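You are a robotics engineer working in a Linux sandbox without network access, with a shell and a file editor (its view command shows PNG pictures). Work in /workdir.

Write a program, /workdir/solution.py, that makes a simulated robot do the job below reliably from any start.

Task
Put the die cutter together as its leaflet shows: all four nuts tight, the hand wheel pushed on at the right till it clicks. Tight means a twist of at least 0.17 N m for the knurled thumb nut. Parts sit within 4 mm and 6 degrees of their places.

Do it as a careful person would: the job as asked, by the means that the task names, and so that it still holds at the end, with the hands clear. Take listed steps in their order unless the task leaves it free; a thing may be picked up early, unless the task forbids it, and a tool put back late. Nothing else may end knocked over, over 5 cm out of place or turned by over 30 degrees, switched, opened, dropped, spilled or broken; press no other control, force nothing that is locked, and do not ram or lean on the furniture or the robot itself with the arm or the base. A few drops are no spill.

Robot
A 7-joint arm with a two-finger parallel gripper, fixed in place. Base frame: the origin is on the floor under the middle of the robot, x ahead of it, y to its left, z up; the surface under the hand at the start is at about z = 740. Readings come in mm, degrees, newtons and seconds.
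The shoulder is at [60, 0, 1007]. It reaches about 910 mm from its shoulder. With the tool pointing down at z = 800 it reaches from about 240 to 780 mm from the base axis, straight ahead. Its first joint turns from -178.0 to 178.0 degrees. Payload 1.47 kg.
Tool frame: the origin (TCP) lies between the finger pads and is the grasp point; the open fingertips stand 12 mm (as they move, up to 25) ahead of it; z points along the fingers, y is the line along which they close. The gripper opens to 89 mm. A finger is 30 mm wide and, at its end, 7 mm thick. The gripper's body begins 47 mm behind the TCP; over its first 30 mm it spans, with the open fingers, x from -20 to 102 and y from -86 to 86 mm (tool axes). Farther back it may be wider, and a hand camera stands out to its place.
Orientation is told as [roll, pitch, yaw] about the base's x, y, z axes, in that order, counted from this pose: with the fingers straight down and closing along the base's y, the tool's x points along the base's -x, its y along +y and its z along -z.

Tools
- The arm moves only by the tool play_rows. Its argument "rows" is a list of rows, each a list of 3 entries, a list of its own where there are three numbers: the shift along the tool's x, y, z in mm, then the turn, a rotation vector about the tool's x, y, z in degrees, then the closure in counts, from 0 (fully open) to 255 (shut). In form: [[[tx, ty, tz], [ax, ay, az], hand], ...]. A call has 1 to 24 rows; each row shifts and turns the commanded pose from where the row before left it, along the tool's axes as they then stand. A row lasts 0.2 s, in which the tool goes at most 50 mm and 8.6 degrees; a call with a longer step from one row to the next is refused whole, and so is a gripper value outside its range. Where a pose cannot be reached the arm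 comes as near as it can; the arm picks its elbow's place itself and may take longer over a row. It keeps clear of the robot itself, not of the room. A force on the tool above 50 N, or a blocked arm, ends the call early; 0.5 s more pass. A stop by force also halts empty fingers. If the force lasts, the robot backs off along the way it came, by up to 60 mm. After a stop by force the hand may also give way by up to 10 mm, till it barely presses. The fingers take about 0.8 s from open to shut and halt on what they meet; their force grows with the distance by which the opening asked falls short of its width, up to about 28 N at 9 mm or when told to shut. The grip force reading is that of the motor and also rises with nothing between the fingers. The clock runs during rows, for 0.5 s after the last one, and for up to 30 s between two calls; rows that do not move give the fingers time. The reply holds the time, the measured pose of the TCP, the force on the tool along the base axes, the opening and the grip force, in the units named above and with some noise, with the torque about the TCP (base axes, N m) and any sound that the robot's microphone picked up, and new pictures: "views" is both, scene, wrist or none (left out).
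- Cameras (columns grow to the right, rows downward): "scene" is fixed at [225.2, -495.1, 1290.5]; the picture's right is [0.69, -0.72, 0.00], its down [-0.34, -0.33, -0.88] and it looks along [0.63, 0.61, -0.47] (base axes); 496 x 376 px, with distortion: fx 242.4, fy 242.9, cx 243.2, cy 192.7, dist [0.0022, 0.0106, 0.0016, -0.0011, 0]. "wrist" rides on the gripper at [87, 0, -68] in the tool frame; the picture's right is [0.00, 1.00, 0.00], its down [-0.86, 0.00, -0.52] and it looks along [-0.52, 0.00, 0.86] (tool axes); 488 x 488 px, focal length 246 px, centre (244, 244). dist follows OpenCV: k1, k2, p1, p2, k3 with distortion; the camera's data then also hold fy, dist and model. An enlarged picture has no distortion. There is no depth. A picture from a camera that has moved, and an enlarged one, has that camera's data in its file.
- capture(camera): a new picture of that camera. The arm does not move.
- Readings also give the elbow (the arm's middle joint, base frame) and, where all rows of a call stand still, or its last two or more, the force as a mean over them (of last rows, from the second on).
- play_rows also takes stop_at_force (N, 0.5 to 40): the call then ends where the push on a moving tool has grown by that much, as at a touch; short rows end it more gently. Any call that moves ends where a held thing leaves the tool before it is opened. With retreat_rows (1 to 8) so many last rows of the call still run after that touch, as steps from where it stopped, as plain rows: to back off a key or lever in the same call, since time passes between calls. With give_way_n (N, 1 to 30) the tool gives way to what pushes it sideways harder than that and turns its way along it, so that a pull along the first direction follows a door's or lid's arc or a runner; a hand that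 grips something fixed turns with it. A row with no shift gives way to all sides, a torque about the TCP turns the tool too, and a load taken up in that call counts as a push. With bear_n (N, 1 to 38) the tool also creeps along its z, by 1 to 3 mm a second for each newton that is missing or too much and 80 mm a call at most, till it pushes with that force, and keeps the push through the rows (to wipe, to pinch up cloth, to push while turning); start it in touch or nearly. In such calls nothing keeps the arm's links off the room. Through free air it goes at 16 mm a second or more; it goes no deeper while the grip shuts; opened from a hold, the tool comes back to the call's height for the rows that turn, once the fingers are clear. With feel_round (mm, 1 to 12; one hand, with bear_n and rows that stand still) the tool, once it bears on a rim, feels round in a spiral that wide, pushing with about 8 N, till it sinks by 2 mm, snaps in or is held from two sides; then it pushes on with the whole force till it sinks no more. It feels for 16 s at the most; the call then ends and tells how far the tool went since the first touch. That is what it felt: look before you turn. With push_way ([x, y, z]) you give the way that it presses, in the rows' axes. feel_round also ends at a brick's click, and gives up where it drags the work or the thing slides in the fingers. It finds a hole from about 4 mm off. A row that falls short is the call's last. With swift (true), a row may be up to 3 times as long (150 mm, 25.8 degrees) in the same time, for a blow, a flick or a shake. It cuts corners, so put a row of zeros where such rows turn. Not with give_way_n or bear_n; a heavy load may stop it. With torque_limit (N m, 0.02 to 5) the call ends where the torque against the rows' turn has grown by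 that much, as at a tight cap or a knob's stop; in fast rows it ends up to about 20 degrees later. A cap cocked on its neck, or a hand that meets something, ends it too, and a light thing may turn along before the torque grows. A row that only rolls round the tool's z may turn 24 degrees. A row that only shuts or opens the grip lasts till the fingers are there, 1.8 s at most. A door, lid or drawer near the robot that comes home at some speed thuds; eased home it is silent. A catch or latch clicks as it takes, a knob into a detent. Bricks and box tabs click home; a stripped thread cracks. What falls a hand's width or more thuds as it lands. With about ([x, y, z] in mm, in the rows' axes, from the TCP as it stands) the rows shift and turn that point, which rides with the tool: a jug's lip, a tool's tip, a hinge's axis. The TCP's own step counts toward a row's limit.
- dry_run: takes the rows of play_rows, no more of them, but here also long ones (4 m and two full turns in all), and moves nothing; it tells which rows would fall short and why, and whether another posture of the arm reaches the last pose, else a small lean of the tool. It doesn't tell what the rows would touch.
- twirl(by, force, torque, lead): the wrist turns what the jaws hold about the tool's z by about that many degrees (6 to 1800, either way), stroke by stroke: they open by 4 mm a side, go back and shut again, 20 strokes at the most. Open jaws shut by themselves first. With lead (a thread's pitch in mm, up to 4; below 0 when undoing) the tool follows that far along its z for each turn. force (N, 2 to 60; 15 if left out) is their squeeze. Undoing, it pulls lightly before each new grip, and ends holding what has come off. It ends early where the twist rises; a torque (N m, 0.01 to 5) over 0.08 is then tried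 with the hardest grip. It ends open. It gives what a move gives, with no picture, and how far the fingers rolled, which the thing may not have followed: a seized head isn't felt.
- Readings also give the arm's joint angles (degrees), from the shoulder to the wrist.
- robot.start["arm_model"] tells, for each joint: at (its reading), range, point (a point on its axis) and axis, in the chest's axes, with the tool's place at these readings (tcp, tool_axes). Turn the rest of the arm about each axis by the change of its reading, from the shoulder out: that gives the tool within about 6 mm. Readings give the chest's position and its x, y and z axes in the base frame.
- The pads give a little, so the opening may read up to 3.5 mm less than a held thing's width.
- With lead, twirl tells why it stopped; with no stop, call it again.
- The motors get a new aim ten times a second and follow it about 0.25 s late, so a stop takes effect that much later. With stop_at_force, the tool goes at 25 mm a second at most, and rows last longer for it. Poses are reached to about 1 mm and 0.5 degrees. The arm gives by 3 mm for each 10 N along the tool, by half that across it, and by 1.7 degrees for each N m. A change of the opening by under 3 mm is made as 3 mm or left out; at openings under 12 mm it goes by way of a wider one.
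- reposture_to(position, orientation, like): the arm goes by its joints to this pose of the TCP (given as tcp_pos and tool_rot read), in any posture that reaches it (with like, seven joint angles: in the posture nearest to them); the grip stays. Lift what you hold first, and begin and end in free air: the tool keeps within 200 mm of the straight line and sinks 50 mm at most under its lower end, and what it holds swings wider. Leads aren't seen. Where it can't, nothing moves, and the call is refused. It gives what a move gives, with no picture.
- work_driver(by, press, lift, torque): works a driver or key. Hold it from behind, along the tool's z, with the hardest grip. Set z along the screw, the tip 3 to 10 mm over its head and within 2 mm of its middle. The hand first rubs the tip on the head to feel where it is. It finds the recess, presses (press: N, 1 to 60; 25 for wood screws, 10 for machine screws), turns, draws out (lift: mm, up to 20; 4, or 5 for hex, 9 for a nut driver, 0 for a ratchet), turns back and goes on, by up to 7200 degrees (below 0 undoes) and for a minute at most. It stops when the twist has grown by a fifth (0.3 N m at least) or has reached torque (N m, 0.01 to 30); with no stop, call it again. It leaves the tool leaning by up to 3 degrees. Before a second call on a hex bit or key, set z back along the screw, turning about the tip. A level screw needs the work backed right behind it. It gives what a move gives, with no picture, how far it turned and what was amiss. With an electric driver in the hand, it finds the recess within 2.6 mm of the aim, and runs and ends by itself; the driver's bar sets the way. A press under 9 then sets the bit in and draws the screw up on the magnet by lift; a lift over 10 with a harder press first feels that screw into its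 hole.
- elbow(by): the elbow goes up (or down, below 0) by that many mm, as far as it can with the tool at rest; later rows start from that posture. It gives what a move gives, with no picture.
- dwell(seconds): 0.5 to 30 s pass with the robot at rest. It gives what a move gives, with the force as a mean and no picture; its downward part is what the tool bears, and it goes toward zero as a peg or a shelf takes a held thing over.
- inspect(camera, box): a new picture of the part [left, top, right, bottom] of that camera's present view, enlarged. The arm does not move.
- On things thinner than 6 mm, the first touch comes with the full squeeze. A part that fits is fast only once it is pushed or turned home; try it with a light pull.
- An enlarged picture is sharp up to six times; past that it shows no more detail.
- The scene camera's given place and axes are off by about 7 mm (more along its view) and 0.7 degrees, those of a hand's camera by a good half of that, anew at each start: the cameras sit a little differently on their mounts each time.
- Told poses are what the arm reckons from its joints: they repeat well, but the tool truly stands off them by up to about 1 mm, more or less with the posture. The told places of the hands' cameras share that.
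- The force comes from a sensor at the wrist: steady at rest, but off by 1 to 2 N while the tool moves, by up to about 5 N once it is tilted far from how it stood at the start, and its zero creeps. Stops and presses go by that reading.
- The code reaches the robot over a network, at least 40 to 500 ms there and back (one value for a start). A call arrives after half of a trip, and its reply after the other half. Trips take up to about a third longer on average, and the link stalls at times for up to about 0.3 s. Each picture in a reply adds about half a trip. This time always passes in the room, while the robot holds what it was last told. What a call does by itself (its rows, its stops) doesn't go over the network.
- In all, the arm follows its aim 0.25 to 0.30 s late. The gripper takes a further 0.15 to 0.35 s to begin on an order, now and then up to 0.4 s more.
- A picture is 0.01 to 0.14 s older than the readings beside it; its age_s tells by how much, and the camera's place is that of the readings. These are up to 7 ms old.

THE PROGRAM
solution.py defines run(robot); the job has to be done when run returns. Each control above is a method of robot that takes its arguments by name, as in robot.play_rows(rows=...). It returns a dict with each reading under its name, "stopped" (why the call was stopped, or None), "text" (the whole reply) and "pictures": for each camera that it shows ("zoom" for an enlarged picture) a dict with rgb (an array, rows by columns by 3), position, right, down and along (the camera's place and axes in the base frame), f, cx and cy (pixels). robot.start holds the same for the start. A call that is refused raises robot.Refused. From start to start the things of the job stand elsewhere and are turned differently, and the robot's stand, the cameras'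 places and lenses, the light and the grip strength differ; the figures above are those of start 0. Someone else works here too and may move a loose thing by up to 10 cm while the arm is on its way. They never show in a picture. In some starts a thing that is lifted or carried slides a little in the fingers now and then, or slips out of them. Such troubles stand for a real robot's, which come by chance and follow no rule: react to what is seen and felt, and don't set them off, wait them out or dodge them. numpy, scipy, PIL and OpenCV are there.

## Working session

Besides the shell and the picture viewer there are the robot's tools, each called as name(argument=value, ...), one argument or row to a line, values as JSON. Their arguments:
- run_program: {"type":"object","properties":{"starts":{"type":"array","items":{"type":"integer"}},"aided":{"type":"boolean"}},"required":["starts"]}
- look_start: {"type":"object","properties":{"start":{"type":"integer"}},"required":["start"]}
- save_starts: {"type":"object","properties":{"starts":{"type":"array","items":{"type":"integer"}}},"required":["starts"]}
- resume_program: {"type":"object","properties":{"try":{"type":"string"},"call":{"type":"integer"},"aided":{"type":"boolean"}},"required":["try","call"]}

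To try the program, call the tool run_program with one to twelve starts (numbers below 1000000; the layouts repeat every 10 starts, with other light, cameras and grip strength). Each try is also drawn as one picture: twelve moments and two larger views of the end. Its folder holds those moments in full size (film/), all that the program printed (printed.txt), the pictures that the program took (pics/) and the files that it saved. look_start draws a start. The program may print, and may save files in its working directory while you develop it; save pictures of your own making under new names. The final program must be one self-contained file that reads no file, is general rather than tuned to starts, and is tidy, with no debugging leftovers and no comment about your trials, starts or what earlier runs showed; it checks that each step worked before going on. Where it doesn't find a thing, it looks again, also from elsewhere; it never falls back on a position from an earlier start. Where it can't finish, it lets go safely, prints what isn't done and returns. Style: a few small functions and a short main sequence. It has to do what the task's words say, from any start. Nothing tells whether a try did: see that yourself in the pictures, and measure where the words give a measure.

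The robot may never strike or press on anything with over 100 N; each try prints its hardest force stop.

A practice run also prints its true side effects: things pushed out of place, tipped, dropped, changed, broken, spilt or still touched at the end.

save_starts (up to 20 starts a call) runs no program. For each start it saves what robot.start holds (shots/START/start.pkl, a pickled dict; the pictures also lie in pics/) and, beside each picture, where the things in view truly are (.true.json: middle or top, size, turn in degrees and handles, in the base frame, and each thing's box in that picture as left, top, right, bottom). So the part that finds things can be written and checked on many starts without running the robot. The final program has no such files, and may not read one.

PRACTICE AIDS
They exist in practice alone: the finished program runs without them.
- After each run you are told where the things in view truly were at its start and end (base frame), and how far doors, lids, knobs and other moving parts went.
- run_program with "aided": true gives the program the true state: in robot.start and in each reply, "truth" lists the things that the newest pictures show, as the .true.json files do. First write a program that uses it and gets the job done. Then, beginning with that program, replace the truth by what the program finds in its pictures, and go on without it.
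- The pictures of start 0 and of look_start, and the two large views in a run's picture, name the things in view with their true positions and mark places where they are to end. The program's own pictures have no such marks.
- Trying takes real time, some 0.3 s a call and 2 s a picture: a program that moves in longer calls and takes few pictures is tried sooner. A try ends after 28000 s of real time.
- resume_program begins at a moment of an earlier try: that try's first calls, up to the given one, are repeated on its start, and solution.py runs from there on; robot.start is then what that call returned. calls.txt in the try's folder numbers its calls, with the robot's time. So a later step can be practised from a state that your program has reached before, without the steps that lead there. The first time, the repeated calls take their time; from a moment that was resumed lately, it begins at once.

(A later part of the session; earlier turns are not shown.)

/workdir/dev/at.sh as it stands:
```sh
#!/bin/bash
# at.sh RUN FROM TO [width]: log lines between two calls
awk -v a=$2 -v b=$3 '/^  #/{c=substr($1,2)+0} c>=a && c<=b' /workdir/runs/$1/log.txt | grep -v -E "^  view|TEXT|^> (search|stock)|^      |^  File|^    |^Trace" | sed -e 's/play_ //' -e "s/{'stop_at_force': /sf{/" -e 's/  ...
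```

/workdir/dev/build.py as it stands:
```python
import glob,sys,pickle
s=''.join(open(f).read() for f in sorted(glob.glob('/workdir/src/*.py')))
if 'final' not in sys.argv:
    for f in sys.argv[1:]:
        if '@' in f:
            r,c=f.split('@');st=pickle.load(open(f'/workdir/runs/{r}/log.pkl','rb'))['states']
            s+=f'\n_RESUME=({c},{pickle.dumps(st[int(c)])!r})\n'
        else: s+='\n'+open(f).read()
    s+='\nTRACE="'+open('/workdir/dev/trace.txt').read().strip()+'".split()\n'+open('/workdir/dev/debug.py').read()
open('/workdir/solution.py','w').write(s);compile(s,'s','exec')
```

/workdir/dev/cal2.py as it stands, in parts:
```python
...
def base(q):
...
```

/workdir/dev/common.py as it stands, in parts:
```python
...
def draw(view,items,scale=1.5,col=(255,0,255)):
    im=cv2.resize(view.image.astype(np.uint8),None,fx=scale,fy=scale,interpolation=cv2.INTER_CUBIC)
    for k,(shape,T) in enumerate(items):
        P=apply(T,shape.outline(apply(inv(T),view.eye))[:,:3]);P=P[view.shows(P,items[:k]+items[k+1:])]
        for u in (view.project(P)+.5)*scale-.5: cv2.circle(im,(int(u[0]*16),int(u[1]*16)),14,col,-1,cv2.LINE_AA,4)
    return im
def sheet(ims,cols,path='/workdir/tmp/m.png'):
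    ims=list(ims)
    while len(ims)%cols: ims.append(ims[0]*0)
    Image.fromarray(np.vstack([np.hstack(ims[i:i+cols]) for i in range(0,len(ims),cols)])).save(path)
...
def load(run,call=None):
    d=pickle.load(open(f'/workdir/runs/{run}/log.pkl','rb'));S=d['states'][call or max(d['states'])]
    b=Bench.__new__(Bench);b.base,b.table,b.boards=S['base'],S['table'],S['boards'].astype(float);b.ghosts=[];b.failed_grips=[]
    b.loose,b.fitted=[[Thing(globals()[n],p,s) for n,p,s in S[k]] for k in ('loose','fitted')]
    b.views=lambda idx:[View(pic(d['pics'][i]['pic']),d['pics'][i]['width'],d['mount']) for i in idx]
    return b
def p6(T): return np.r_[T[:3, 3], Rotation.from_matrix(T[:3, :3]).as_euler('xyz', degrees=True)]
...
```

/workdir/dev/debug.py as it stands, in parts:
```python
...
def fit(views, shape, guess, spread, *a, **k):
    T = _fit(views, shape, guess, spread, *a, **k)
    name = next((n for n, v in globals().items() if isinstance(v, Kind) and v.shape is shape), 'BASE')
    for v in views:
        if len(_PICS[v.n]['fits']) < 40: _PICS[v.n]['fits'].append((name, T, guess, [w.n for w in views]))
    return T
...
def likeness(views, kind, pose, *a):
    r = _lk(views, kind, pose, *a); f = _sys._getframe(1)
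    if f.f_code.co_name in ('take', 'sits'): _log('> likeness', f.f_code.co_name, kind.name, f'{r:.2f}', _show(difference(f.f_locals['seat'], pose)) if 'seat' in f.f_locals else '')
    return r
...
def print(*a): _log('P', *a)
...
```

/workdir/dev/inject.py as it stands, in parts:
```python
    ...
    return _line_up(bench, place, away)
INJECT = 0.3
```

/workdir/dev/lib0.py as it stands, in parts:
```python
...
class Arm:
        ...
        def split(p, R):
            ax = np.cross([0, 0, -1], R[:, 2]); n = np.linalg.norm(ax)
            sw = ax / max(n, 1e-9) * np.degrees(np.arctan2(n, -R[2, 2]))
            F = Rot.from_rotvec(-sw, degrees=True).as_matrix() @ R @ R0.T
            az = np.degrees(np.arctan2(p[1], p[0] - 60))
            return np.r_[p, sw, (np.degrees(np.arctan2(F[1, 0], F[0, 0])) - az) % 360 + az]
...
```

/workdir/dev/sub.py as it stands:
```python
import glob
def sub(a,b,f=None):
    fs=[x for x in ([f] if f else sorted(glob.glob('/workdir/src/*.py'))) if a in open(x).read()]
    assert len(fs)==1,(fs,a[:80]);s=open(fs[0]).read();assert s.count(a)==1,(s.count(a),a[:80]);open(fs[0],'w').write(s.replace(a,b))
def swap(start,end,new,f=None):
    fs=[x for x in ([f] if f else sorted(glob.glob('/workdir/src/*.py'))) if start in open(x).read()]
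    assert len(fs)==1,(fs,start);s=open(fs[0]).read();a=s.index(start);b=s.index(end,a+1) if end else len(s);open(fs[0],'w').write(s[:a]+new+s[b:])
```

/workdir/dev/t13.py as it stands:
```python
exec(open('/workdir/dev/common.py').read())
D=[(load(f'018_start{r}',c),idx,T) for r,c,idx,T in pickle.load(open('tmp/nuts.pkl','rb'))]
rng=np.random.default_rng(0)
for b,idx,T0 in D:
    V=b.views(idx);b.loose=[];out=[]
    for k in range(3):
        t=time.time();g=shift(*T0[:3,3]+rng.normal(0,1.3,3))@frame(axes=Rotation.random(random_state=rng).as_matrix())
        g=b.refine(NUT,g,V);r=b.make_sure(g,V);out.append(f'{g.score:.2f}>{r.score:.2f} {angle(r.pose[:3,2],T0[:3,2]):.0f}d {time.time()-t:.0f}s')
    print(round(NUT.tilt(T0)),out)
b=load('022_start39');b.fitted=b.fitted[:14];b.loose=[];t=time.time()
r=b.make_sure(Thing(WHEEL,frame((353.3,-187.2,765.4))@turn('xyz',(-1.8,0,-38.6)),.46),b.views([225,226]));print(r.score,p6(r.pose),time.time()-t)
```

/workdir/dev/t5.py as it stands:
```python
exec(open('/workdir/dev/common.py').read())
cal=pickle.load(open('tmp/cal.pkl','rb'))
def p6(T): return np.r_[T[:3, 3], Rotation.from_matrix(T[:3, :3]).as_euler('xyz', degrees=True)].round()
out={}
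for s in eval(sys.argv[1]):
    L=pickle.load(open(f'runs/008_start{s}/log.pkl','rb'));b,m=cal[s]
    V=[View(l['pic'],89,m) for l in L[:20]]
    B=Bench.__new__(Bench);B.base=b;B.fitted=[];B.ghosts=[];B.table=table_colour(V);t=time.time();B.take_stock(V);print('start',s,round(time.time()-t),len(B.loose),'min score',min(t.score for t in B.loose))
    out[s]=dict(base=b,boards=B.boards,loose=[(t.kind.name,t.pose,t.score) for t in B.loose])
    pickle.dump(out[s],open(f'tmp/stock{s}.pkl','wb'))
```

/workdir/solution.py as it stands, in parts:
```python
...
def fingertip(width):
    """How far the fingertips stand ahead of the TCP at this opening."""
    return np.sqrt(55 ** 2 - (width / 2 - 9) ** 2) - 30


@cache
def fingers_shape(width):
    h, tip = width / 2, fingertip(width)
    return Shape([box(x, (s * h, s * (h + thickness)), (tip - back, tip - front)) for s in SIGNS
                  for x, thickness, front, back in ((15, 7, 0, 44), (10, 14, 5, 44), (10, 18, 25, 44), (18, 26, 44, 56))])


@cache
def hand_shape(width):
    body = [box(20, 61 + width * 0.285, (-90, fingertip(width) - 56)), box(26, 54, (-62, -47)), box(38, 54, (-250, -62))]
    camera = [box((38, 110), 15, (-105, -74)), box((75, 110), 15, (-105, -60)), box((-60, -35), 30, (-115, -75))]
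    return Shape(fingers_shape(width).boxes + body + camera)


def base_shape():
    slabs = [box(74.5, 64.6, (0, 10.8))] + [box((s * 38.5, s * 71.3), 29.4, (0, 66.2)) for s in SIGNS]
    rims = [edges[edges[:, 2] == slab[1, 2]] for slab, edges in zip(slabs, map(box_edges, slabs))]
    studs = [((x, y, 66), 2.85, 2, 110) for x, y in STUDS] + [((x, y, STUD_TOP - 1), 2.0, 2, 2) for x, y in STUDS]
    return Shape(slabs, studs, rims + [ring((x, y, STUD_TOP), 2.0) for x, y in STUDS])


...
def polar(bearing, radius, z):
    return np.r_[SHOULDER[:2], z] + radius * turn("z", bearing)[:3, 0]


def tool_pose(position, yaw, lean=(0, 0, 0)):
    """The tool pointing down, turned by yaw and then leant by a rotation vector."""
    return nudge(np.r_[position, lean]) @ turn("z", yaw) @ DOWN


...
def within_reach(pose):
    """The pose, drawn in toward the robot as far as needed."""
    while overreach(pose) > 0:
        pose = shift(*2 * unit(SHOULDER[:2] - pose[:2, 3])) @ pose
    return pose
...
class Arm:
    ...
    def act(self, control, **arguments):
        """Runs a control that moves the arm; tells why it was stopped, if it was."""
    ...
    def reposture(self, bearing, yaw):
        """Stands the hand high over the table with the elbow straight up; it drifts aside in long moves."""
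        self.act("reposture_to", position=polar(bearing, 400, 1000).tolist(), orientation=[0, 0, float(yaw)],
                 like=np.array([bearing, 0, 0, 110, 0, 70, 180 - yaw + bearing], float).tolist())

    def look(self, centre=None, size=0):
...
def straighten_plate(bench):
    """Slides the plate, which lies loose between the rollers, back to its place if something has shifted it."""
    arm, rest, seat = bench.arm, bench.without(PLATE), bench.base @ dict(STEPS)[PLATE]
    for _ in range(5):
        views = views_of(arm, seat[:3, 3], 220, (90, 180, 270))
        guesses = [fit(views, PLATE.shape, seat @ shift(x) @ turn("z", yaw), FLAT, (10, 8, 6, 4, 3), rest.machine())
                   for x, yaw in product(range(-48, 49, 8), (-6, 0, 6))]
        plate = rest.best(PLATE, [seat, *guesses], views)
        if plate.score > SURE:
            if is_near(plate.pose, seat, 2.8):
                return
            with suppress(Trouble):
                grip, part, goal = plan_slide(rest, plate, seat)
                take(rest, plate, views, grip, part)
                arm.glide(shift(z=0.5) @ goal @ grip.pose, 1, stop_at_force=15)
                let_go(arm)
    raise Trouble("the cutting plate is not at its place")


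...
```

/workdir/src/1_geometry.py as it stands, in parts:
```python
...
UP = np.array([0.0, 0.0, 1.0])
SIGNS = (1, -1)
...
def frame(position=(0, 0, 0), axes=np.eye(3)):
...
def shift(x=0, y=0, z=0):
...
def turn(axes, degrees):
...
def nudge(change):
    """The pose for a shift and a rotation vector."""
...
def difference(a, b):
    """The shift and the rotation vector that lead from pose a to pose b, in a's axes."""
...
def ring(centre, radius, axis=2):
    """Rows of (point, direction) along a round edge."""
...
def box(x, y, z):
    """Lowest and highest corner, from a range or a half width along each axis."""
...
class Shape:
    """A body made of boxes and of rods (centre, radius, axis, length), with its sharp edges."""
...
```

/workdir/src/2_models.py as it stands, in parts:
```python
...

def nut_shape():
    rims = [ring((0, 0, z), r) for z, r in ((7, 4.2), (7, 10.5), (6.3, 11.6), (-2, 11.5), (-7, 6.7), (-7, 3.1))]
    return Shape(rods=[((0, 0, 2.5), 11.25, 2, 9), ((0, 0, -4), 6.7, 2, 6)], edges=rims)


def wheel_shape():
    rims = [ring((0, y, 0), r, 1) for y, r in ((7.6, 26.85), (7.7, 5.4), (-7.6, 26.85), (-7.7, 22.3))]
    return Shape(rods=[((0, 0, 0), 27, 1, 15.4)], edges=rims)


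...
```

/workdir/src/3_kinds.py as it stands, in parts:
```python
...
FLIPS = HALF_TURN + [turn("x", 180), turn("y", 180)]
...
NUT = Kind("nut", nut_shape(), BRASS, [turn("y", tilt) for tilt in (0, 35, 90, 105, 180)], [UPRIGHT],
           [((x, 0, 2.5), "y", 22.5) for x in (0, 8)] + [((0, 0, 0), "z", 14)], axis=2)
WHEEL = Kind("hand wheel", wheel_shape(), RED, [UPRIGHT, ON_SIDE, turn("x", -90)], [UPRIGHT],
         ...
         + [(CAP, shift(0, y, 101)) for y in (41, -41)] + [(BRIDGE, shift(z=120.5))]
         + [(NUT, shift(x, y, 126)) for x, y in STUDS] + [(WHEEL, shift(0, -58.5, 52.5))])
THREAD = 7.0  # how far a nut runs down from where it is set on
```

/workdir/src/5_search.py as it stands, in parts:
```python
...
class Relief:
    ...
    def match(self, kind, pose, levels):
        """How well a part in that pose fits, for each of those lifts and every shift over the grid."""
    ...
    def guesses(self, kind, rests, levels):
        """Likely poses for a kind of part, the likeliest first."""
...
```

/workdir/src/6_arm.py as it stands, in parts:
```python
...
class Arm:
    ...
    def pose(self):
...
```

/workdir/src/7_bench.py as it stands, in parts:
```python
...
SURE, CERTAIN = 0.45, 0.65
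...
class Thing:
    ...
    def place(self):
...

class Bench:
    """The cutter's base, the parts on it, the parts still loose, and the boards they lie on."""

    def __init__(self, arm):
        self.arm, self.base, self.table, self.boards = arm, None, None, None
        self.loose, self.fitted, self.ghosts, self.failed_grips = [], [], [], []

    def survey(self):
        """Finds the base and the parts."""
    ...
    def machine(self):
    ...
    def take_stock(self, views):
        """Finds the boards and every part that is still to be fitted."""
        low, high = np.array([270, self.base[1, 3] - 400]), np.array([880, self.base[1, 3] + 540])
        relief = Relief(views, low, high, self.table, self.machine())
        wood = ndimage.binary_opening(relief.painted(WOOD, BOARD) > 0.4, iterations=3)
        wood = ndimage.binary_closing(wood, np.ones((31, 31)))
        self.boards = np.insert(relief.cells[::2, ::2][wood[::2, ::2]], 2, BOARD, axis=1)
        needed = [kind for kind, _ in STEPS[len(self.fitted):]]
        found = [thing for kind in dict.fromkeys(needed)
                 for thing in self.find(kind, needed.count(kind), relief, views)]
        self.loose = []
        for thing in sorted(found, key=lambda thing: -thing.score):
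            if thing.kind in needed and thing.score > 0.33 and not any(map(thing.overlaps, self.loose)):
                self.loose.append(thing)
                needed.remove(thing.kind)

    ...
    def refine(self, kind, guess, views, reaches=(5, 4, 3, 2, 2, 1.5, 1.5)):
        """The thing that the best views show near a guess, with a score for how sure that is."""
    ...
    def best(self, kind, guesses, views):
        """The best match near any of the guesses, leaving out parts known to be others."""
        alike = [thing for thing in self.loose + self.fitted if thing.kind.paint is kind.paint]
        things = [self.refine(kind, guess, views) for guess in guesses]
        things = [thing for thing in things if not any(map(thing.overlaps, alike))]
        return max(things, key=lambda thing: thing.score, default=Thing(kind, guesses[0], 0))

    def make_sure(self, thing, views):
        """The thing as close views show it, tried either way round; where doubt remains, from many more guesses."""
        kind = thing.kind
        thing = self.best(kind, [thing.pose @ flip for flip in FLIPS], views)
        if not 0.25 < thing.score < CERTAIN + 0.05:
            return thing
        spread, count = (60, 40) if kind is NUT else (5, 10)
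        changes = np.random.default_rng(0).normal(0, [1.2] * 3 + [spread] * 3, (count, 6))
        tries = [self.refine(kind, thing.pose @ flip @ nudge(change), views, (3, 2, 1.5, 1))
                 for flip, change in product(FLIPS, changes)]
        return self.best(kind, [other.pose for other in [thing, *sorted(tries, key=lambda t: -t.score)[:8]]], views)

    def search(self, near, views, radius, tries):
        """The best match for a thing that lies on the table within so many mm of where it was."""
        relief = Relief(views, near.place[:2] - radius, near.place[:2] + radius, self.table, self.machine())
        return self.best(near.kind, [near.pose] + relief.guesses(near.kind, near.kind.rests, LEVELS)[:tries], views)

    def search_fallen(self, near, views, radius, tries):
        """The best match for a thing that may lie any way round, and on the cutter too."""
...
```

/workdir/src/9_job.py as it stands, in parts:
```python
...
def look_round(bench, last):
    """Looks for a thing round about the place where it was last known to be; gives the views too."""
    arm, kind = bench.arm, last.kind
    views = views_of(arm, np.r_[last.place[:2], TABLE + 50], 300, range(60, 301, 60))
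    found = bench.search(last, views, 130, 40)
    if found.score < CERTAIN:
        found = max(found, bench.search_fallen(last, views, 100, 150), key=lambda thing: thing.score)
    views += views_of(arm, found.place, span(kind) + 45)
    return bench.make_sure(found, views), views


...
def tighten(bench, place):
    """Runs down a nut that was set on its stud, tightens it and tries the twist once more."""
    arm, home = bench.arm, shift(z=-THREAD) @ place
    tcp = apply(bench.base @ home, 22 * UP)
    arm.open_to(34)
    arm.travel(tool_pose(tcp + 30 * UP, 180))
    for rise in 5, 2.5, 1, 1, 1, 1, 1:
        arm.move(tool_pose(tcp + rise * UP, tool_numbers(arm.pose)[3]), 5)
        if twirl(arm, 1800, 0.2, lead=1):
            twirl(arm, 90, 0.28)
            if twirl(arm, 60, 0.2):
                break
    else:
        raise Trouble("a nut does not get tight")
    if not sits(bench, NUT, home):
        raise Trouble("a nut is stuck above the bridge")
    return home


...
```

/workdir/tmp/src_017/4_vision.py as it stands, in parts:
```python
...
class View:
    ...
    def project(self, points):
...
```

```bash
cd /workdir; python - <<'E'
import sys;sys.path.insert(0,'dev')
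from sub import *
swap('''    def make_sure(self''','''    def search(self''','''    def make_sure(self, thing, views):
        """The thing as close views show it, tried either way round; while doubt remains, from many more guesses."""
        kind, (spread, count) = thing.kind, (60, 25) if thing.kind is NUT else (5, 5)
        thing = self.best(kind, [thing.pose @ flip for flip in FLIPS], views)
        for changes in np.random.default_rng(0).normal(0, [1.5] * 3 + [spread] * 3, (3, count, 6)):
            if 0.25 < thing.score < CERTAIN + 0.05:
                tries = [self.refine(kind, thing.pose @ flip @ nudge(change), views, (3, 2, 1.5, 1))
                         for flip, change in product(FLIPS, changes)]
                thing = self.best(kind, [other.pose for other in [thing, *by_score(tries)[:6]]], views)
        return thing

''')
sub('''class Bench:''','''def by_score(things):
    return sorted(things, key=lambda thing: -thing.score)


class Bench:''')
sub('for thing in sorted(found, key=lambda thing: -thing.score):','for thing in by_score(found):')
sub('return max(things, key=lambda thing: thing.score, default=Thing(kind, guesses[0], 0))','return by_score([Thing(kind, guesses[0], 0), *things])[0]')
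sub('found = max(found, bench.search_fallen(last, views, 100, 150), key=lambda thing: thing.score)','found = by_score([found, bench.search_fallen(last, views, 100, 150)])[0]')
E
python dev/t13.py
```

```text
89 ['0.34>0.72 5d 6s', '0.31>0.72 7d 6s', '0.41>0.72 6d 6s']
89 ['0.39>0.77 1d 0s', '0.31>0.77 3d 15s', '0.34>0.75 3d 7s']
31 ['0.36>0.79 1d 8s', '0.29>0.79 1d 8s', '0.41>0.80 1d 6s']
164 ['0.38>0.76 9d 7s', '0.38>0.69 170d 21s', '0.43>0.68 170d 30s']
89 ['0.37>0.71 3d 10s', '0.17>0.49 173d 25s', '0.26>0.70 3d 8s']
0 ['0.41>0.83 1d 8s', '0.25>0.84 1d 9s', '0.24>0.83 1d 15s']
177 ['0.53>0.72 2d 20s', '0.37>0.54 174d 32s', '0.34>0.56 10d 31s']
178 ['0.32>0.72 3d 10s', '0.42>0.73 3d 10s', '0.39>0.73 4d 9s']
2 ['0.18>0.84 2d 8s', '0.18>0.84 2d 7s', '0.34>0.82 2d 7s']
3 ['0.14>0.83 3d 8s', '0.40>0.80 4d 8s', '0.18>0.80 1d 6s']
0.7076535355291952 [ 351.77 -189.    765.33   -7.64   -2.4   -35.49] 2.1308884620666504
```

View /workdir/runs/022_start39/film.png

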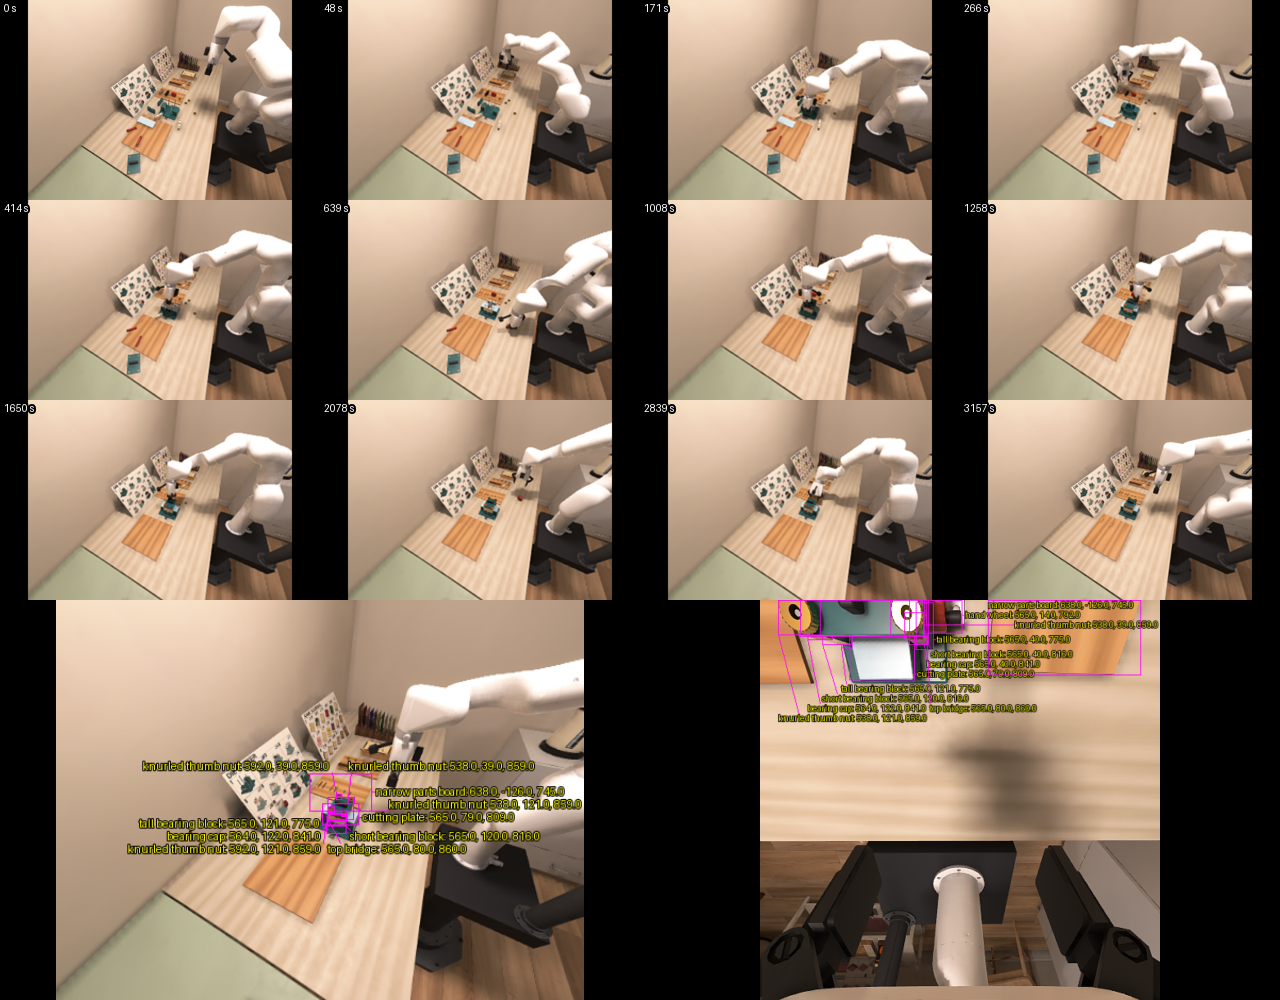

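```bash
cd /workdir; python - <<'E'
import sys;sys.path.insert(0,'dev')
from sub import *
swap('''def nut_shape''','''def wheel_shape''','''def nut_shape():
    rims = (4.5, 4.2), (4.5, 10.5), (3.8, 11.6), (-4.5, 11.5), (-9.5, 6.7), (-9.5, 3.1)
    return Shape(rods=[((0, 0, 0), 11.25, 2, 9), ((0, 0, -6.5), 6.7, 2, 6)], edges=[ring((0, 0, z), r) for z, r in rims])


''')
sub('[((x, 0, 2.5), "y", 22.5) for x in (0, 8)] + [((0, 0, 0), "z", 14)]','[((x, 0, 0), "y", 22.5) for x in (0, 8)] + [((0, 0, -2.5), "z", 14)]')
sub('shift(x, y, 126))','shift(x, y, 128.5))')
sub('home, 22 * UP)','home, 19.5 * UP)')
swap('''    def make_sure(self''','''    def search(self''','''    def make_sure(self, thing, views):
        """The thing as close views show it, tried either way round; while doubt remains, from many more guesses."""
        kind, (spread, count) = thing.kind, (60, 25) if thing.kind is NUT else (5, 5)
        thing = self.best(kind, [thing.pose @ flip for flip in FLIPS], views)
        for changes in np.random.default_rng(0).normal(0, [1.5] * 3 + [spread] * 3, (3, count, 6)):
            if 0.25 < thing.score < CERTAIN + 0.05:
                tries = by_score(self.refine(kind, thing.pose @ flip @ nudge(change), views, (3, 2, 1.5, 1))
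                                 for flip, change in product(FLIPS, changes))
                thing = self.best(kind, [other.pose @ flip for other in (thing, *tries[:4]) for flip in FLIPS], views)
        return thing

''')
s=open('dev/t13.py').read().replace("V=b.views(idx);b.loose=[];","V=b.views(idx);b.loose=[];T0=T0@shift(z=2.5);b.fitted=[Thing(t.kind,t.pose@shift(z=2.5*(t.kind is NUT))) for t in b.fitted];");open('dev/t13.py','w').write(s)
E
python dev/t13.py
```

```text
89 ['0.37>0.75 8d 9s', '0.39>0.74 7d 11s', '0.43>0.73 7d 9s']
89 ['0.40>0.78 1d 1s', '0.34>0.78 2d 18s', '0.32>0.70 5d 22s']
31 ['0.41>0.81 1d 14s', '0.40>0.81 1d 12s', '0.48>0.79 1d 13s']
164 ['0.41>0.75 9d 12s', '0.41>0.75 10d 11s', '0.48>0.75 9d 8s']
89 ['0.28>0.72 3d 14s', '0.22>0.72 3d 28s', '0.27>0.71 4d 9s']
0 ['0.37>0.83 1d 10s', '0.45>0.83 1d 11s', '0.37>0.84 1d 11s']
177 ['0.44>0.75 178d 12s', '0.38>0.76 178d 13s', '0.38>0.74 2d 29s']
178 ['0.38>0.73 177d 19s', '0.43>0.73 177d 13s', '0.39>0.74 3d 15s']
2 ['0.32>0.21 107d 0s', '0.36>0.84 1d 8s', '0.34>0.84 3d 8s']
3 ['0.34>0.82 1d 10s', '0.31>0.81 3d 13s', '0.36>0.85 4d 12s']
0.7180429939973982 [ 351.75 -188.97  765.35   -7.6     3.36  -36.28] 4.655268669128418
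```

```bash
cd /workdir; cat > dev/t14.py <<'E'
exec(open('/workdir/dev/common.py').read())
D=[(load(f'018_start{r}',c),idx,T@shift(z=2.5)) for r,c,idx,T in pickle.load(open('tmp/nuts.pkl','rb'))]
b=load('022_start35');b.fitted=b.fitted[:11]
D+=[(b,[157,158],frame((543.4,-328.1,752.7))@turn('x',180)),(b,[161,162],frame((365.4,384.1,744.9))@turn('x',180)),(b,[219,220],frame((383.4,-223.8,750.5)))]
for b,_,_ in D: b.loose=[];b.fitted=b.fitted[:10]
if __name__=='__main__' and len(sys.argv)>1:
  ims=[]
  for b,idx,T0 in [D[i] for i in (3,6,7,10,11,12)]:
    V=b.views(idx[-2:]);t=b.refine(NUT,T0,V,(2,1.5,1,1));u=b.refine(NUT,T0@turn('x',180),V,(2,1.5,1,1));print(p6(t.pose),t.score,p6(u.pose),u.score)
    for x in t,u:
        im=draw(V[0],[(NUT.shape,x.pose)],1.2);c=(V[0].project(x.place[None])[0]*1.2).astype(int).clip(130,455);ims.append(im[c[1]-130:c[1]+130,c[0]-130:c[0]+130])
  sheet(ims,6)
E
python dev/t14.py 1
```

```text
[635.37  95.7  749.93 179.59  23.23 -90.13] 0.7327759401901467 [635.32  95.48 750.13  -3.11  18.56 -90.03] 0.6162783310220354
[ 602.28  113.24  857.13 -179.41   -1.73  179.97] 0.711226594636792 [602.42 113.33 858.09   0.5   -1.38 179.97] 0.7315842945870128
[ 588.44  118.97  857.05 -179.81   -0.64 -179.99] 0.737300790410189 [ 588.46  118.98  857.85    0.17   -0.2  -180.  ] 0.7256294396824903
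[ 543.22 -328.23  752.43  179.19    0.89   -0.01] 0.6397146304244011 [ 543.36 -328.2   753.5    -1.31    0.45   -0.01] 0.6429379518553198
[365.38 384.07 744.81 178.89   0.93  -0.01] 0.5422440230937464 [365.45 384.05 745.67  -0.53   0.57  -0.  ] 0.5617284077366673
[ 383.34 -223.7   750.55   -0.14    0.54   -0.  ] 0.7557753802552717 [ 383.34 -223.7   749.75  178.26   -1.77    0.03] 0.42968412557179503
```

View /workdir/tmp/m.png

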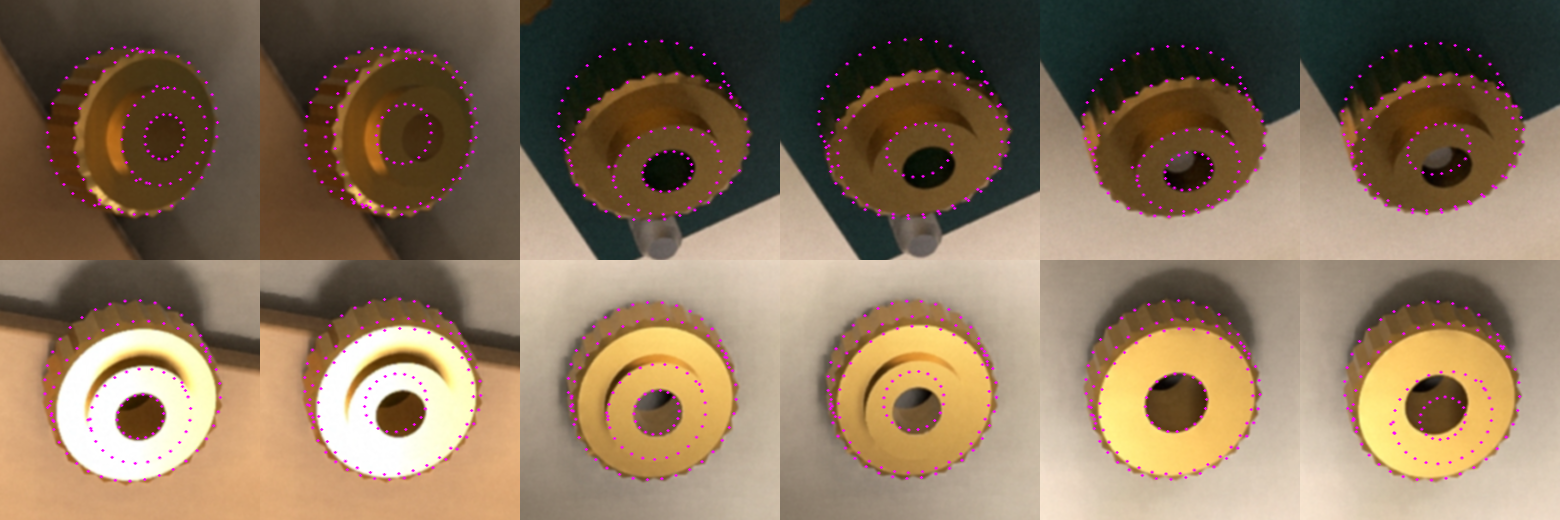

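```bash
cd /workdir; cat > dev/t15.py <<'E'
exec(open('/workdir/dev/t14.py').read())
VV=[b.views(idx[-2:]) for b,idx,_ in D]
for head in ([(4.5,10.5),(3.8,11.6)],[(4.5,10.7)],[(4.2,11.3)]):
 for w,hub in ((3,1),(4,1),(5,1)):
  rims=[(s*z,r) for z,r in head for s in SIGNS]+[(-9.5,6.7)]*hub+[(4.5,4.2),(-9.5,3.1)]*w
  NUT.shape=Shape(rods=[((0, 0, 0), 11.25, 2, 9), ((0, 0, -6.5), 6.7, 2, 6)], edges=[ring((0, 0, z), r) for z, r in rims])
  out=[]
  for (b,idx,T0),V in zip(D,VV):
    t=b.refine(NUT,T0,V);u=max(b.refine(NUT,T0@turn('x',180),V).score,b.refine(NUT,t.pose@turn('x',180),V,(2,1.5,1,1)).score);out.append((t.score,u))
  out=np.array(out);print(head,w,'true',(out[:,0]*100).round().astype(int),'margin',((out[:,0]-out[:,1])*100).round().astype(int))
E
python dev/t15.py
```

```text
[(4.5, 10.5), (3.8, 11.6)] 3 true [64 65 78 75 69 84 67 70 86 86 69 67 82] margin [20 21 34 18 23 57  5  8 35 33 16 18 36]
[(4.5, 10.5), (3.8, 11.6)] 4 true [68 66 79 77 70 86 68 72 87 88 71 69 84] margin [29 26 38 23 23 61 10 15 37 35 22 22 40]
[(4.5, 10.5), (3.8, 11.6)] 5 true [70 68 80 78 72 86 71 73 88 88 72 71 86] margin [29 30 41 28 24 65 16 17 39 38 27 26 40]
[(4.5, 10.7)] 3 true [68 68 81 78 72 86 67 68 91 90 73 75 87] margin [27 33 46 32 26 68 20 17 49 46 29 20 47]
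[(4.5, 10.7)] 4 true [74 69 82 80 75 87 70 70 91 91 75 77 89] margin [35 30 48 35 29 72 27 21 49 47 37 25 47]
[(4.5, 10.7)] 5 true [73 69 84 82 76 89 72 73 91 92 78 79 90] margin [24 22 51 42 29 70 28 25 48 48 41 30 48]
[(4.2, 11.3)] 3 true [74 73 73 79 73 83 75 76 86 86 71 65 85] margin [25 30 36 25 23 57 11 19 35 37 20 37 41]
[(4.2, 11.3)] 4 true [76 73 74 80 71 84 77 79 87 87 72 68 86] margin [30 34 41 30 24 60 19 24 40 40 28 42 42]
[(4.2, 11.3)] 5 true [76 68 76 81 71 86 78 81 88 89 74 70 87] margin [32 26 44 35 24 68 24 29 38 41 32 48 42]
```

```bash
cd /workdir; python - <<'E'
import sys;sys.path.insert(0,'dev')
from sub import *
swap('''def nut_shape''','''def wheel_shape''','''def nut_shape():
    """Only the ends of the bore tell which way up a nut is, so they count four times."""
    rims = [ring((0, 0, z), r) for z, r in ((4.5, 10.8), (-4.5, 10.8), (-9.5, 6.7), *4 * [(4.5, 4.2), (-9.5, 3.1)])]
    return Shape(rods=[((0, 0, 0), 11.25, 2, 9), ((0, 0, -6.5), 6.7, 2, 6)], edges=rims)


''')
E
(python dev/t13.py > tmp/t13.out &) ; sed -i "s/'min score',min(t.score for t in B.loose))/[round(float(t.score),2) for t in B.loose if t.kind is NUT])/" dev/t5.py; python dev/t5.py "[0,1,2,5,8,11]"; cat tmp/t13.out; python - <<'E'
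import pickle,numpy as np
for s in [0,1,2,5,8,11]:
    a=pickle.load(open(f'/workdir/tmp/oldstock/stock{s}.pkl','rb'))['loose'];b=pickle.load(open(f'/workdir/tmp/stock{s}.pkl','rb'))['loose']
    print(s,[min(np.linalg.norm(p[:3,3]-2.5*p[:3,2]-q[:3,3]) for m,q,_ in a if m==n).round(1).item() for n,p,_ in b if n=='nut'])
E
```

```text
start 0 43 15 [0.81, 0.76, 0.74, 0.69]
start 1 77 15 [0.87, 0.6, 0.59, 0.58]
start 2 63 15 [0.84, 0.66, 0.66, 0.6]
start 5 42 15 [0.78, 0.75, 0.75, 0.71]
start 8 47 15 [0.95, 0.86, 0.76, 0.74]
start 11 86 15 [0.8, 0.71, 0.62, 0.59]
0 [0.5, 0.6, 0.8, 0.2]
1 [0.3, 1.2, 0.8, 0.6]
2 [0.5, 0.3, 0.5, 0.1]
5 [0.2, 2.1, 0.6, 0.2]
8 [0.6, 0.1, 0.3, 0.2]
11 [0.3, 1.9, 0.5, 0.7]
```

```bash
cd /workdir; sleep 45; cat tmp/t13.out; cat > dev/t16.py <<'E'
# the nut checks (sits, see_load) on recorded views
exec(open('/workdir/dev/common.py').read())
import re
for run in sorted(glob.glob('runs/022_start3[0-5]')):
    run=os.path.basename(run);b=load(run);b.fitted=b.fitted[:10];v=[];out=[]
    for l in open(f'runs/{run}/log.txt'):
        if l.startswith('  view'): v=(v+[int(l.split()[1])])[-2:]
        m=re.match(r'> sits \( nut \[([^\]]*)\]\) => (\w+)',l)
        if m:
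            p=np.array(m[1].split(),float);seat=b.base@shift(*p[:3]+(0,0,2.5));V=b.views(v)
            pose=fit(V,NUT.shape,seat,[1,1,1,3,3,3],(4,3,2,1.5,1,1),b.machine());e=difference(seat,pose)
            out.append(f'{m[2][0]}{likeness(V,NUT,pose,b.table,b.machine()):.2f}/{norm(e[:3]):.1f}/{norm(e[3:]):.0f}')
    print(run,*out)
E
python dev/t16.py
```

```text
89 ['0.53>0.73 8d 13s', '0.30>0.70 8d 13s', '0.40>0.71 7d 11s']
89 ['0.59>0.70 5d 1s', '0.43>0.73 3d 22s', '0.40>0.67 6d 34s']
31 ['0.44>0.83 0d 14s', '0.33>0.82 0d 13s', '0.26>0.83 1d 12s']
164 ['0.26>0.80 6d 10s', '0.35>0.79 6d 10s', '0.39>0.78 6d 10s']
89 ['0.20>0.23 126d 1s', '0.28>0.76 4d 22s', '0.39>0.75 4d 11s']
0 ['0.38>0.89 0d 11s', '0.38>0.88 1d 10s', '0.38>0.89 0d 11s']
177 ['0.33>0.70 2d 12s', '0.50>0.71 2d 11s', '0.41>0.70 3d 13s']
178 ['0.38>0.72 7d 30s', '0.43>0.71 5d 13s', '0.26>0.73 7d 12s']
2 ['0.44>0.90 5d 10s', '0.18>0.92 5d 10s', '0.14>0.93 4d 10s']
3 ['0.39>0.94 1d 10s', '0.66>0.78 26d 1s', '0.24>0.94 4d 11s']
0.7180429939973982 [ 351.75 -188.97  765.35   -7.6     3.36  -36.28] 3.636651039123535
022_start30 T0.86/0.4/0 T0.90/0.5/0 T0.87/0.4/0 T0.90/0.4/0 T0.89/0.5/0 T0.88/0.6/0 T0.86/0.5/1 T0.89/0.4/0
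022_start31 T0.88/1.0/0 T0.89/0.1/0 T0.89/1.1/0 T0.88/0.2/1 T0.88/1.1/0 T0.89/0.3/0 T0.88/1.1/0 T0.88/0.1/0
022_start32 T0.88/1.0/0 T0.89/0.1/0 T0.91/1.1/0 T0.89/0.1/0 T0.88/1.0/0 T0.89/0.2/1 T0.84/1.0/1 T0.86/0.1/1
022_start33 F0.00/1.3/2 T0.90/1.0/0 T0.90/0.2/0 T0.88/0.8/0 T0.90/0.2/0 T0.88/0.7/0 T0.88/0.2/0 T0.87/0.8/0 T0.87/0.2/0
022_start34 T0.86/0.8/0 T0.88/0.5/0 T0.88/1.0/0 T0.89/0.2/0 T0.87/1.0/0 T0.90/0.3/0 T0.88/0.9/0 T0.90/0.2/0
022_start35 T0.87/1.0/0 T0.89/0.7/0 F0.00/0.9/1 F0.00/0.8/1 F0.00/0.6/1 T0.88/1.0/0 T0.90/0.2/0 T0.88/0.7/0 T0.87/0.3/0 F0.00/1.1/1
```

```bash
cd /workdir; python - <<'E'
import sys;sys.path.insert(0,'dev')
from sub import *
sub('kind, (spread, count) = thing.kind, (60, 25) if thing.kind is NUT else (5, 5)','kind, (spread, count, enough) = thing.kind, (60, 25, 0.82) if thing.kind is NUT else (5, 5, 0.7)')
sub('if 0.25 < thing.score < CERTAIN + 0.05:','if 0.2 < thing.score < enough:')
E
bash dev/at.sh 022_start35 860 1110 260 | grep -E '^> (locate|plan_transfer|put_down|plan_fitting)' | sed -e 's/(v[v0-9 ]*)//g' | grep -o -E '^> [a-z_]+|=> .*' | paste - - | cut -c1-190; cat dev/t8.py
```

```text
> locate	=> (nut[313.8 -201.3 748.4 -1. 0.2 0. ]s0.74 )
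> plan_fitting	=> (grip(w22.5 b9.5 [0. -0. 22.5 180. 0. -0. ]) [313.8 -201.3 748.4 -0.8 -0.6 -45. ] None)
> locate	=> (nut[449.5 359. 747.8 -179.3 -0.9 180. ]s0.58 )
> plan_fitting	=> None
> plan_transfer	=> (grip(w22.5 b4.6 [-6.5 0. -21.6 0. -15. 180. ]) [449.5 359. 747.8 179.9 -1.1 -135. ] [360. 370. 754.6 -180. 75. -129. ])
> put_down	=> None
> locate	=> (nut[356. 369.1 752. 89.7 0. 142.8]s0.74 )
> plan_fitting	=> None
> plan_transfer	=> (grip(w22.5 b5.1 [-17.9 0. 17.5 180. -60. -0. ]) [356. 369.1 752. -2.5 89.7 50.4] [360. 370. 749. 0. 0. 51.])
> put_down	=> None
> locate	=> (nut[359.2 369.7 747.8 1. 0.7 0. ]s0.72 )
> plan_fitting	=> (grip(w22.5 b9.5 [0. -0. 22.5 180. 0. -0. ]) [359.2 369.7 747.8 0.1 -1.2 120. ] None)
exec(open('/workdir/dev/common.py').read())
KN={k.name:k for k,_ in STEPS}
d=pickle.load(open(f'tmp/stock0.pkl','rb'));B=Bench.__new__(Bench);B.base=d['base'];B.boards=d['boards'];B.fitted=[];B.failed_grips=[];B.loose=[]
extra={BRIDGE:[turn('x',154),turn('y',121),turn('x',180)],TALL:[turn('y',90)],SHORT:[turn('y',90)],CAP:[turn('y',90)],PLATE:[turn('x',90)],DRIVE:[],STEEL:[],NUT:[turn('x',51),turn('x',176)],WHEEL:[]}
for kind in list(extra)[int(sys.argv[1])::2]:
    place=next(p for k,p in STEPS if k is kind)
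    print(kind.name,[p6(r)[3:5].round().tolist() for r in settings(kind)],len(kind.tumbles()))
    for rest in kind.rests[1:]+extra[kind]:
        th=Thing(kind,shift(400,-150)@turn('z',40)@kind.lying(rest,TABLE));out=[]
        for k in range(4):
            t=time.time();p=plan_fitting(B,th,B.base@place)
            if p: out.append('fit');break
            p=plan_transfer(B,th)
            if not p: out.append('FAIL');break
            out.append(f'w{p[0].width} b{p[0].bite:.1f} l{lean_of(p[1]@p[0].pose):.0f}/{lean_of(p[2]@p[0].pose):.0f} ->{p6(p[2])[3:5].round()} up{kind.lowest(p[2])-740:.0f} {time.time()-t:.0f}s')
            th=Thing(kind,p[2])
            if kind is NUT and 100<kind.tilt(p[2])<110: th=Thing(kind,shift(*p[2][:2,3])@kind.lying(frame(axes=p[2][:3,:3])@turn('y',-15),TABLE))
            elif not any(angle(p[2][2,:3],r[2,:3])<1 for r in kind.rests): th=Thing(kind,shift(*p[2][:2,3])@kind.lying(UPRIGHT,TABLE))
        print('  ',p6(rest)[3:5].round(),out)
```

```bash
cd /workdir; python dev/build.py final; awk 'length>120{print FILENAME": "FNR": "length": "$0}' src/*.py; python -m pyflakes solution.py 2>&1 | head; wc solution.py; python - <<'E'
import ast,re
s=open('/workdir/solution.py').read();t=ast.parse(s)
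names=[n.name for n in ast.walk(t) if isinstance(n,(ast.FunctionDef,ast.ClassDef))]+[x.id for n in t.body if isinstance(n,ast.Assign) for y in n.targets for x in ast.walk(y) if isinstance(x,ast.Name)]
print([n for n in names if len(re.findall(r'\b'+n+r'\b',s))<2])
print(sorted([(n.end_lineno-n.lineno+1,n.name) for n in ast.walk(t) if isinstance(n,ast.FunctionDef)])[-8:])
E
```

```text
src/2_models.py: 13: 122:                   for x, thickness, front, back in ((15, 7, 0, 44), (10, 14, 5, 44), (10, 18, 25, 44), (18, 26, 44, 56))])
src/2_models.py: 18: 121:     body = [box(20, 61 + width * 0.285, (-90, fingertip(width) - 56)), box(26, 54, (-62, -47)), box(38, 54, (-250, -62))]
src/6_arm.py: 103: 122:         path = [self.pose] + [within_reach(tool_pose(n[:3], n[3], n[4:])) for n in np.linspace(start, end, count + 1)[1:]]
python3.13: No module named pyflakes
 1390  8399 65218 solution.py
['run']
[(16, 'locate'), (17, 'fit_part'), (17, 'straighten_plate'), (17, 'tighten'), (19, 'find_base'), (20, 'find_edges'), (22, 'hides'), (23, 'take')]
```

```bash
cd /workdir; python - <<'E'
import sys;sys.path.insert(0,'dev')
from sub import *
swap('''@cache
def fingers_shape''','''def base_shape''','''@cache
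def fingers_shape(width):
    h, tip = width / 2, fingertip(width)
    sections = (15, 7, 0, 44), (10, 14, 5, 44), (10, 18, 25, 44), (18, 26, 44, 56)
    return Shape([box(x, (s * h, s * (h + thickness)), (tip - back, tip - front))
                  for s in SIGNS for x, thickness, front, back in sections])


@cache
def hand_shape(width):
    links = box(20, 61 + width * 0.285, (-90, fingertip(width) - 56))
    body = [links, box(26, 54, (-62, -47)), box(38, 54, (-250, -62))]
    camera = [box((38, 110), 15, (-105, -74)), box((75, 110), 15, (-105, -60)), box((-60, -35), 30, (-115, -75))]
    return Shape(fingers_shape(width).boxes + body + camera)


''')
sub('''        path = [self.pose] + [within_reach(tool_pose(n[:3], n[3], n[4:])) for n in np.linspace(start, end, count + 1)[1:]]
''','''        stations = np.linspace(start, end, count + 1)[1:]
        path = [self.pose] + [within_reach(tool_pose(n[:3], n[3], n[4:])) for n in stations]
''')
sub('''        self.act("reposture_to", position=polar(bearing, 400, 1000).tolist(), orientation=[0, 0, float(yaw)],
                 like=np.array([bearing, 0, 0, 110, 0, 70, 180 - yaw + bearing], float).tolist())
''','''        with suppress(Trouble):
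            self.act("reposture_to", position=polar(bearing, 400, 1000).tolist(), orientation=[0, 0, float(yaw)],
                     like=np.array([bearing, 0, 0, 110, 0, 70, 180 - yaw + bearing], float).tolist())
''')
import re,glob
for f in glob.glob('src/*.py'):
    s=open(f).read().strip('\n')+'\n'
    open(f,'w').write(s if f.endswith('1_geometry.py') else ('\n' if f.endswith('3_kinds.py') else '\n\n')+s)
E
python dev/build.py final; awk 'length>120' solution.py; grep -n -B3 -A2 '^# -----' solution.py | head -70; python dev/t8.py 0 > tmp/t8a.out 2>&1 & cd /workdir; python dev/t8.py 1 > tmp/t8b.out 2>&1; wait; grep -c FAIL tmp/t8?.out; grep -A9 '^nut' tmp/t8?.out | cut -c1-220;  grep FAIL tmp/t8?.out | cut -c1-200
```

```text
30-    """A thing is nowhere to be seen."""
31-
32-
33:# ------------------------------------------------------------------ geometry
34-
35-def frame(position=(0, 0, 0), axes=np.eye(3)):
--
181-        return rows[~self.hides(rows[:, :3], eye, -0.2)]
182-
183-
184:# ------------------------------------------------------------------ the hand and the parts
185-
186-def fingertip(width):
--
348-THREAD = 7.0  # how far a nut runs down from where it is set on
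349-
350-
351:# ------------------------------------------------------------------ seeing
352-
353-CAMERA = frame((86.7, 0, -67.55)) @ turn("y", -31.16) @ turn("z", 90)
--
574-    return support(views, kind.shape, pose, others) * min(1, 2 * paint.sum() / (len(paint) + 1))
575-
576-
577:# ------------------------------------------------------------------ moving
578-
579-SHOULDER = np.array([60.0, 0.0, 1007.0])
--
745-        return self.look(centre, size)
746-
747-
748:# ------------------------------------------------------------------ what is on the table
749-
750-SURE, CERTAIN = 0.45, 0.65
--
921-    return np.mean(np.concatenate([np.where(clear > 0.5, np.abs(offset), 12) for offset, clear in found]))
922-
923-
924:# ------------------------------------------------------------------ choosing how to take a part
925-
926-ACROSS = {"x": turn("z", 90), "y": turn("z", 0), "z": turn("x", 90)}
--
1087-    raise Trouble(f"the {thing.kind.name} cannot be put straight")
1088-
1089-
1090:# ------------------------------------------------------------------ finding and taking a part
1091-
1092-def span(kind):
--
1235-        put_down(bench, shift(*spot[:2]) @ arm.load.kind.lying(rest, TABLE))
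1236-
1237-
1238:# ------------------------------------------------------------------ fitting a part
1239-
1240-def line_up(bench, place, away):
tmp/t8a.out:1
tmp/t8b.out:0
tmp/t8b.out:nut [[0.0, 0.0], [25.0, 0.0], [0.0, 25.0], [0.0, 35.0], [60.0, 0.0], [0.0, 60.0], [-0.0, 90.0], [180.0, 75.0], [180.0, 0.0]] 9
tmp/t8b.out-   [ 0. 35.] ['fit']
tmp/t8b.out-   [-0. 90.] ['w22.5 b5.6 l30/60 ->[0. 0.] up6 7s', 'fit']
tmp/t8b.out-   [180.  75.] ['w22.5 b4.3 l45/35 ->[ 0. 25.] up0 6s', 'fit']
tmp/t8b.out-   [180.   0.] ['w22.5 b4.6 l15/60 ->[180.  75.] up2 10s', 'w22.5 b5.6 l30/60 ->[0. 0.] up6 6s', 'fit']
tmp/t8b.out-   [51.  0.] ['w22.5 b7.1 l36/15 ->[0. 0.] up0 5s', 'fit']
tmp/t8b.out-   [176.   0.] ['w22.5 b5.8 l11/60 ->[180.  75.] up3 8s', 'w22.5 b5.6 l30/60 ->[0. 0.] up6 4s', 'fit']
tmp/t8a.out:   [180.   0.] ['FAIL']
```

```bash
cd /workdir; sed -i 's/^INJECT = 0.3/INJECT = 0.33/' dev/inject.py; python dev/build.py dev/inject.py
```

```text
(no output)
```

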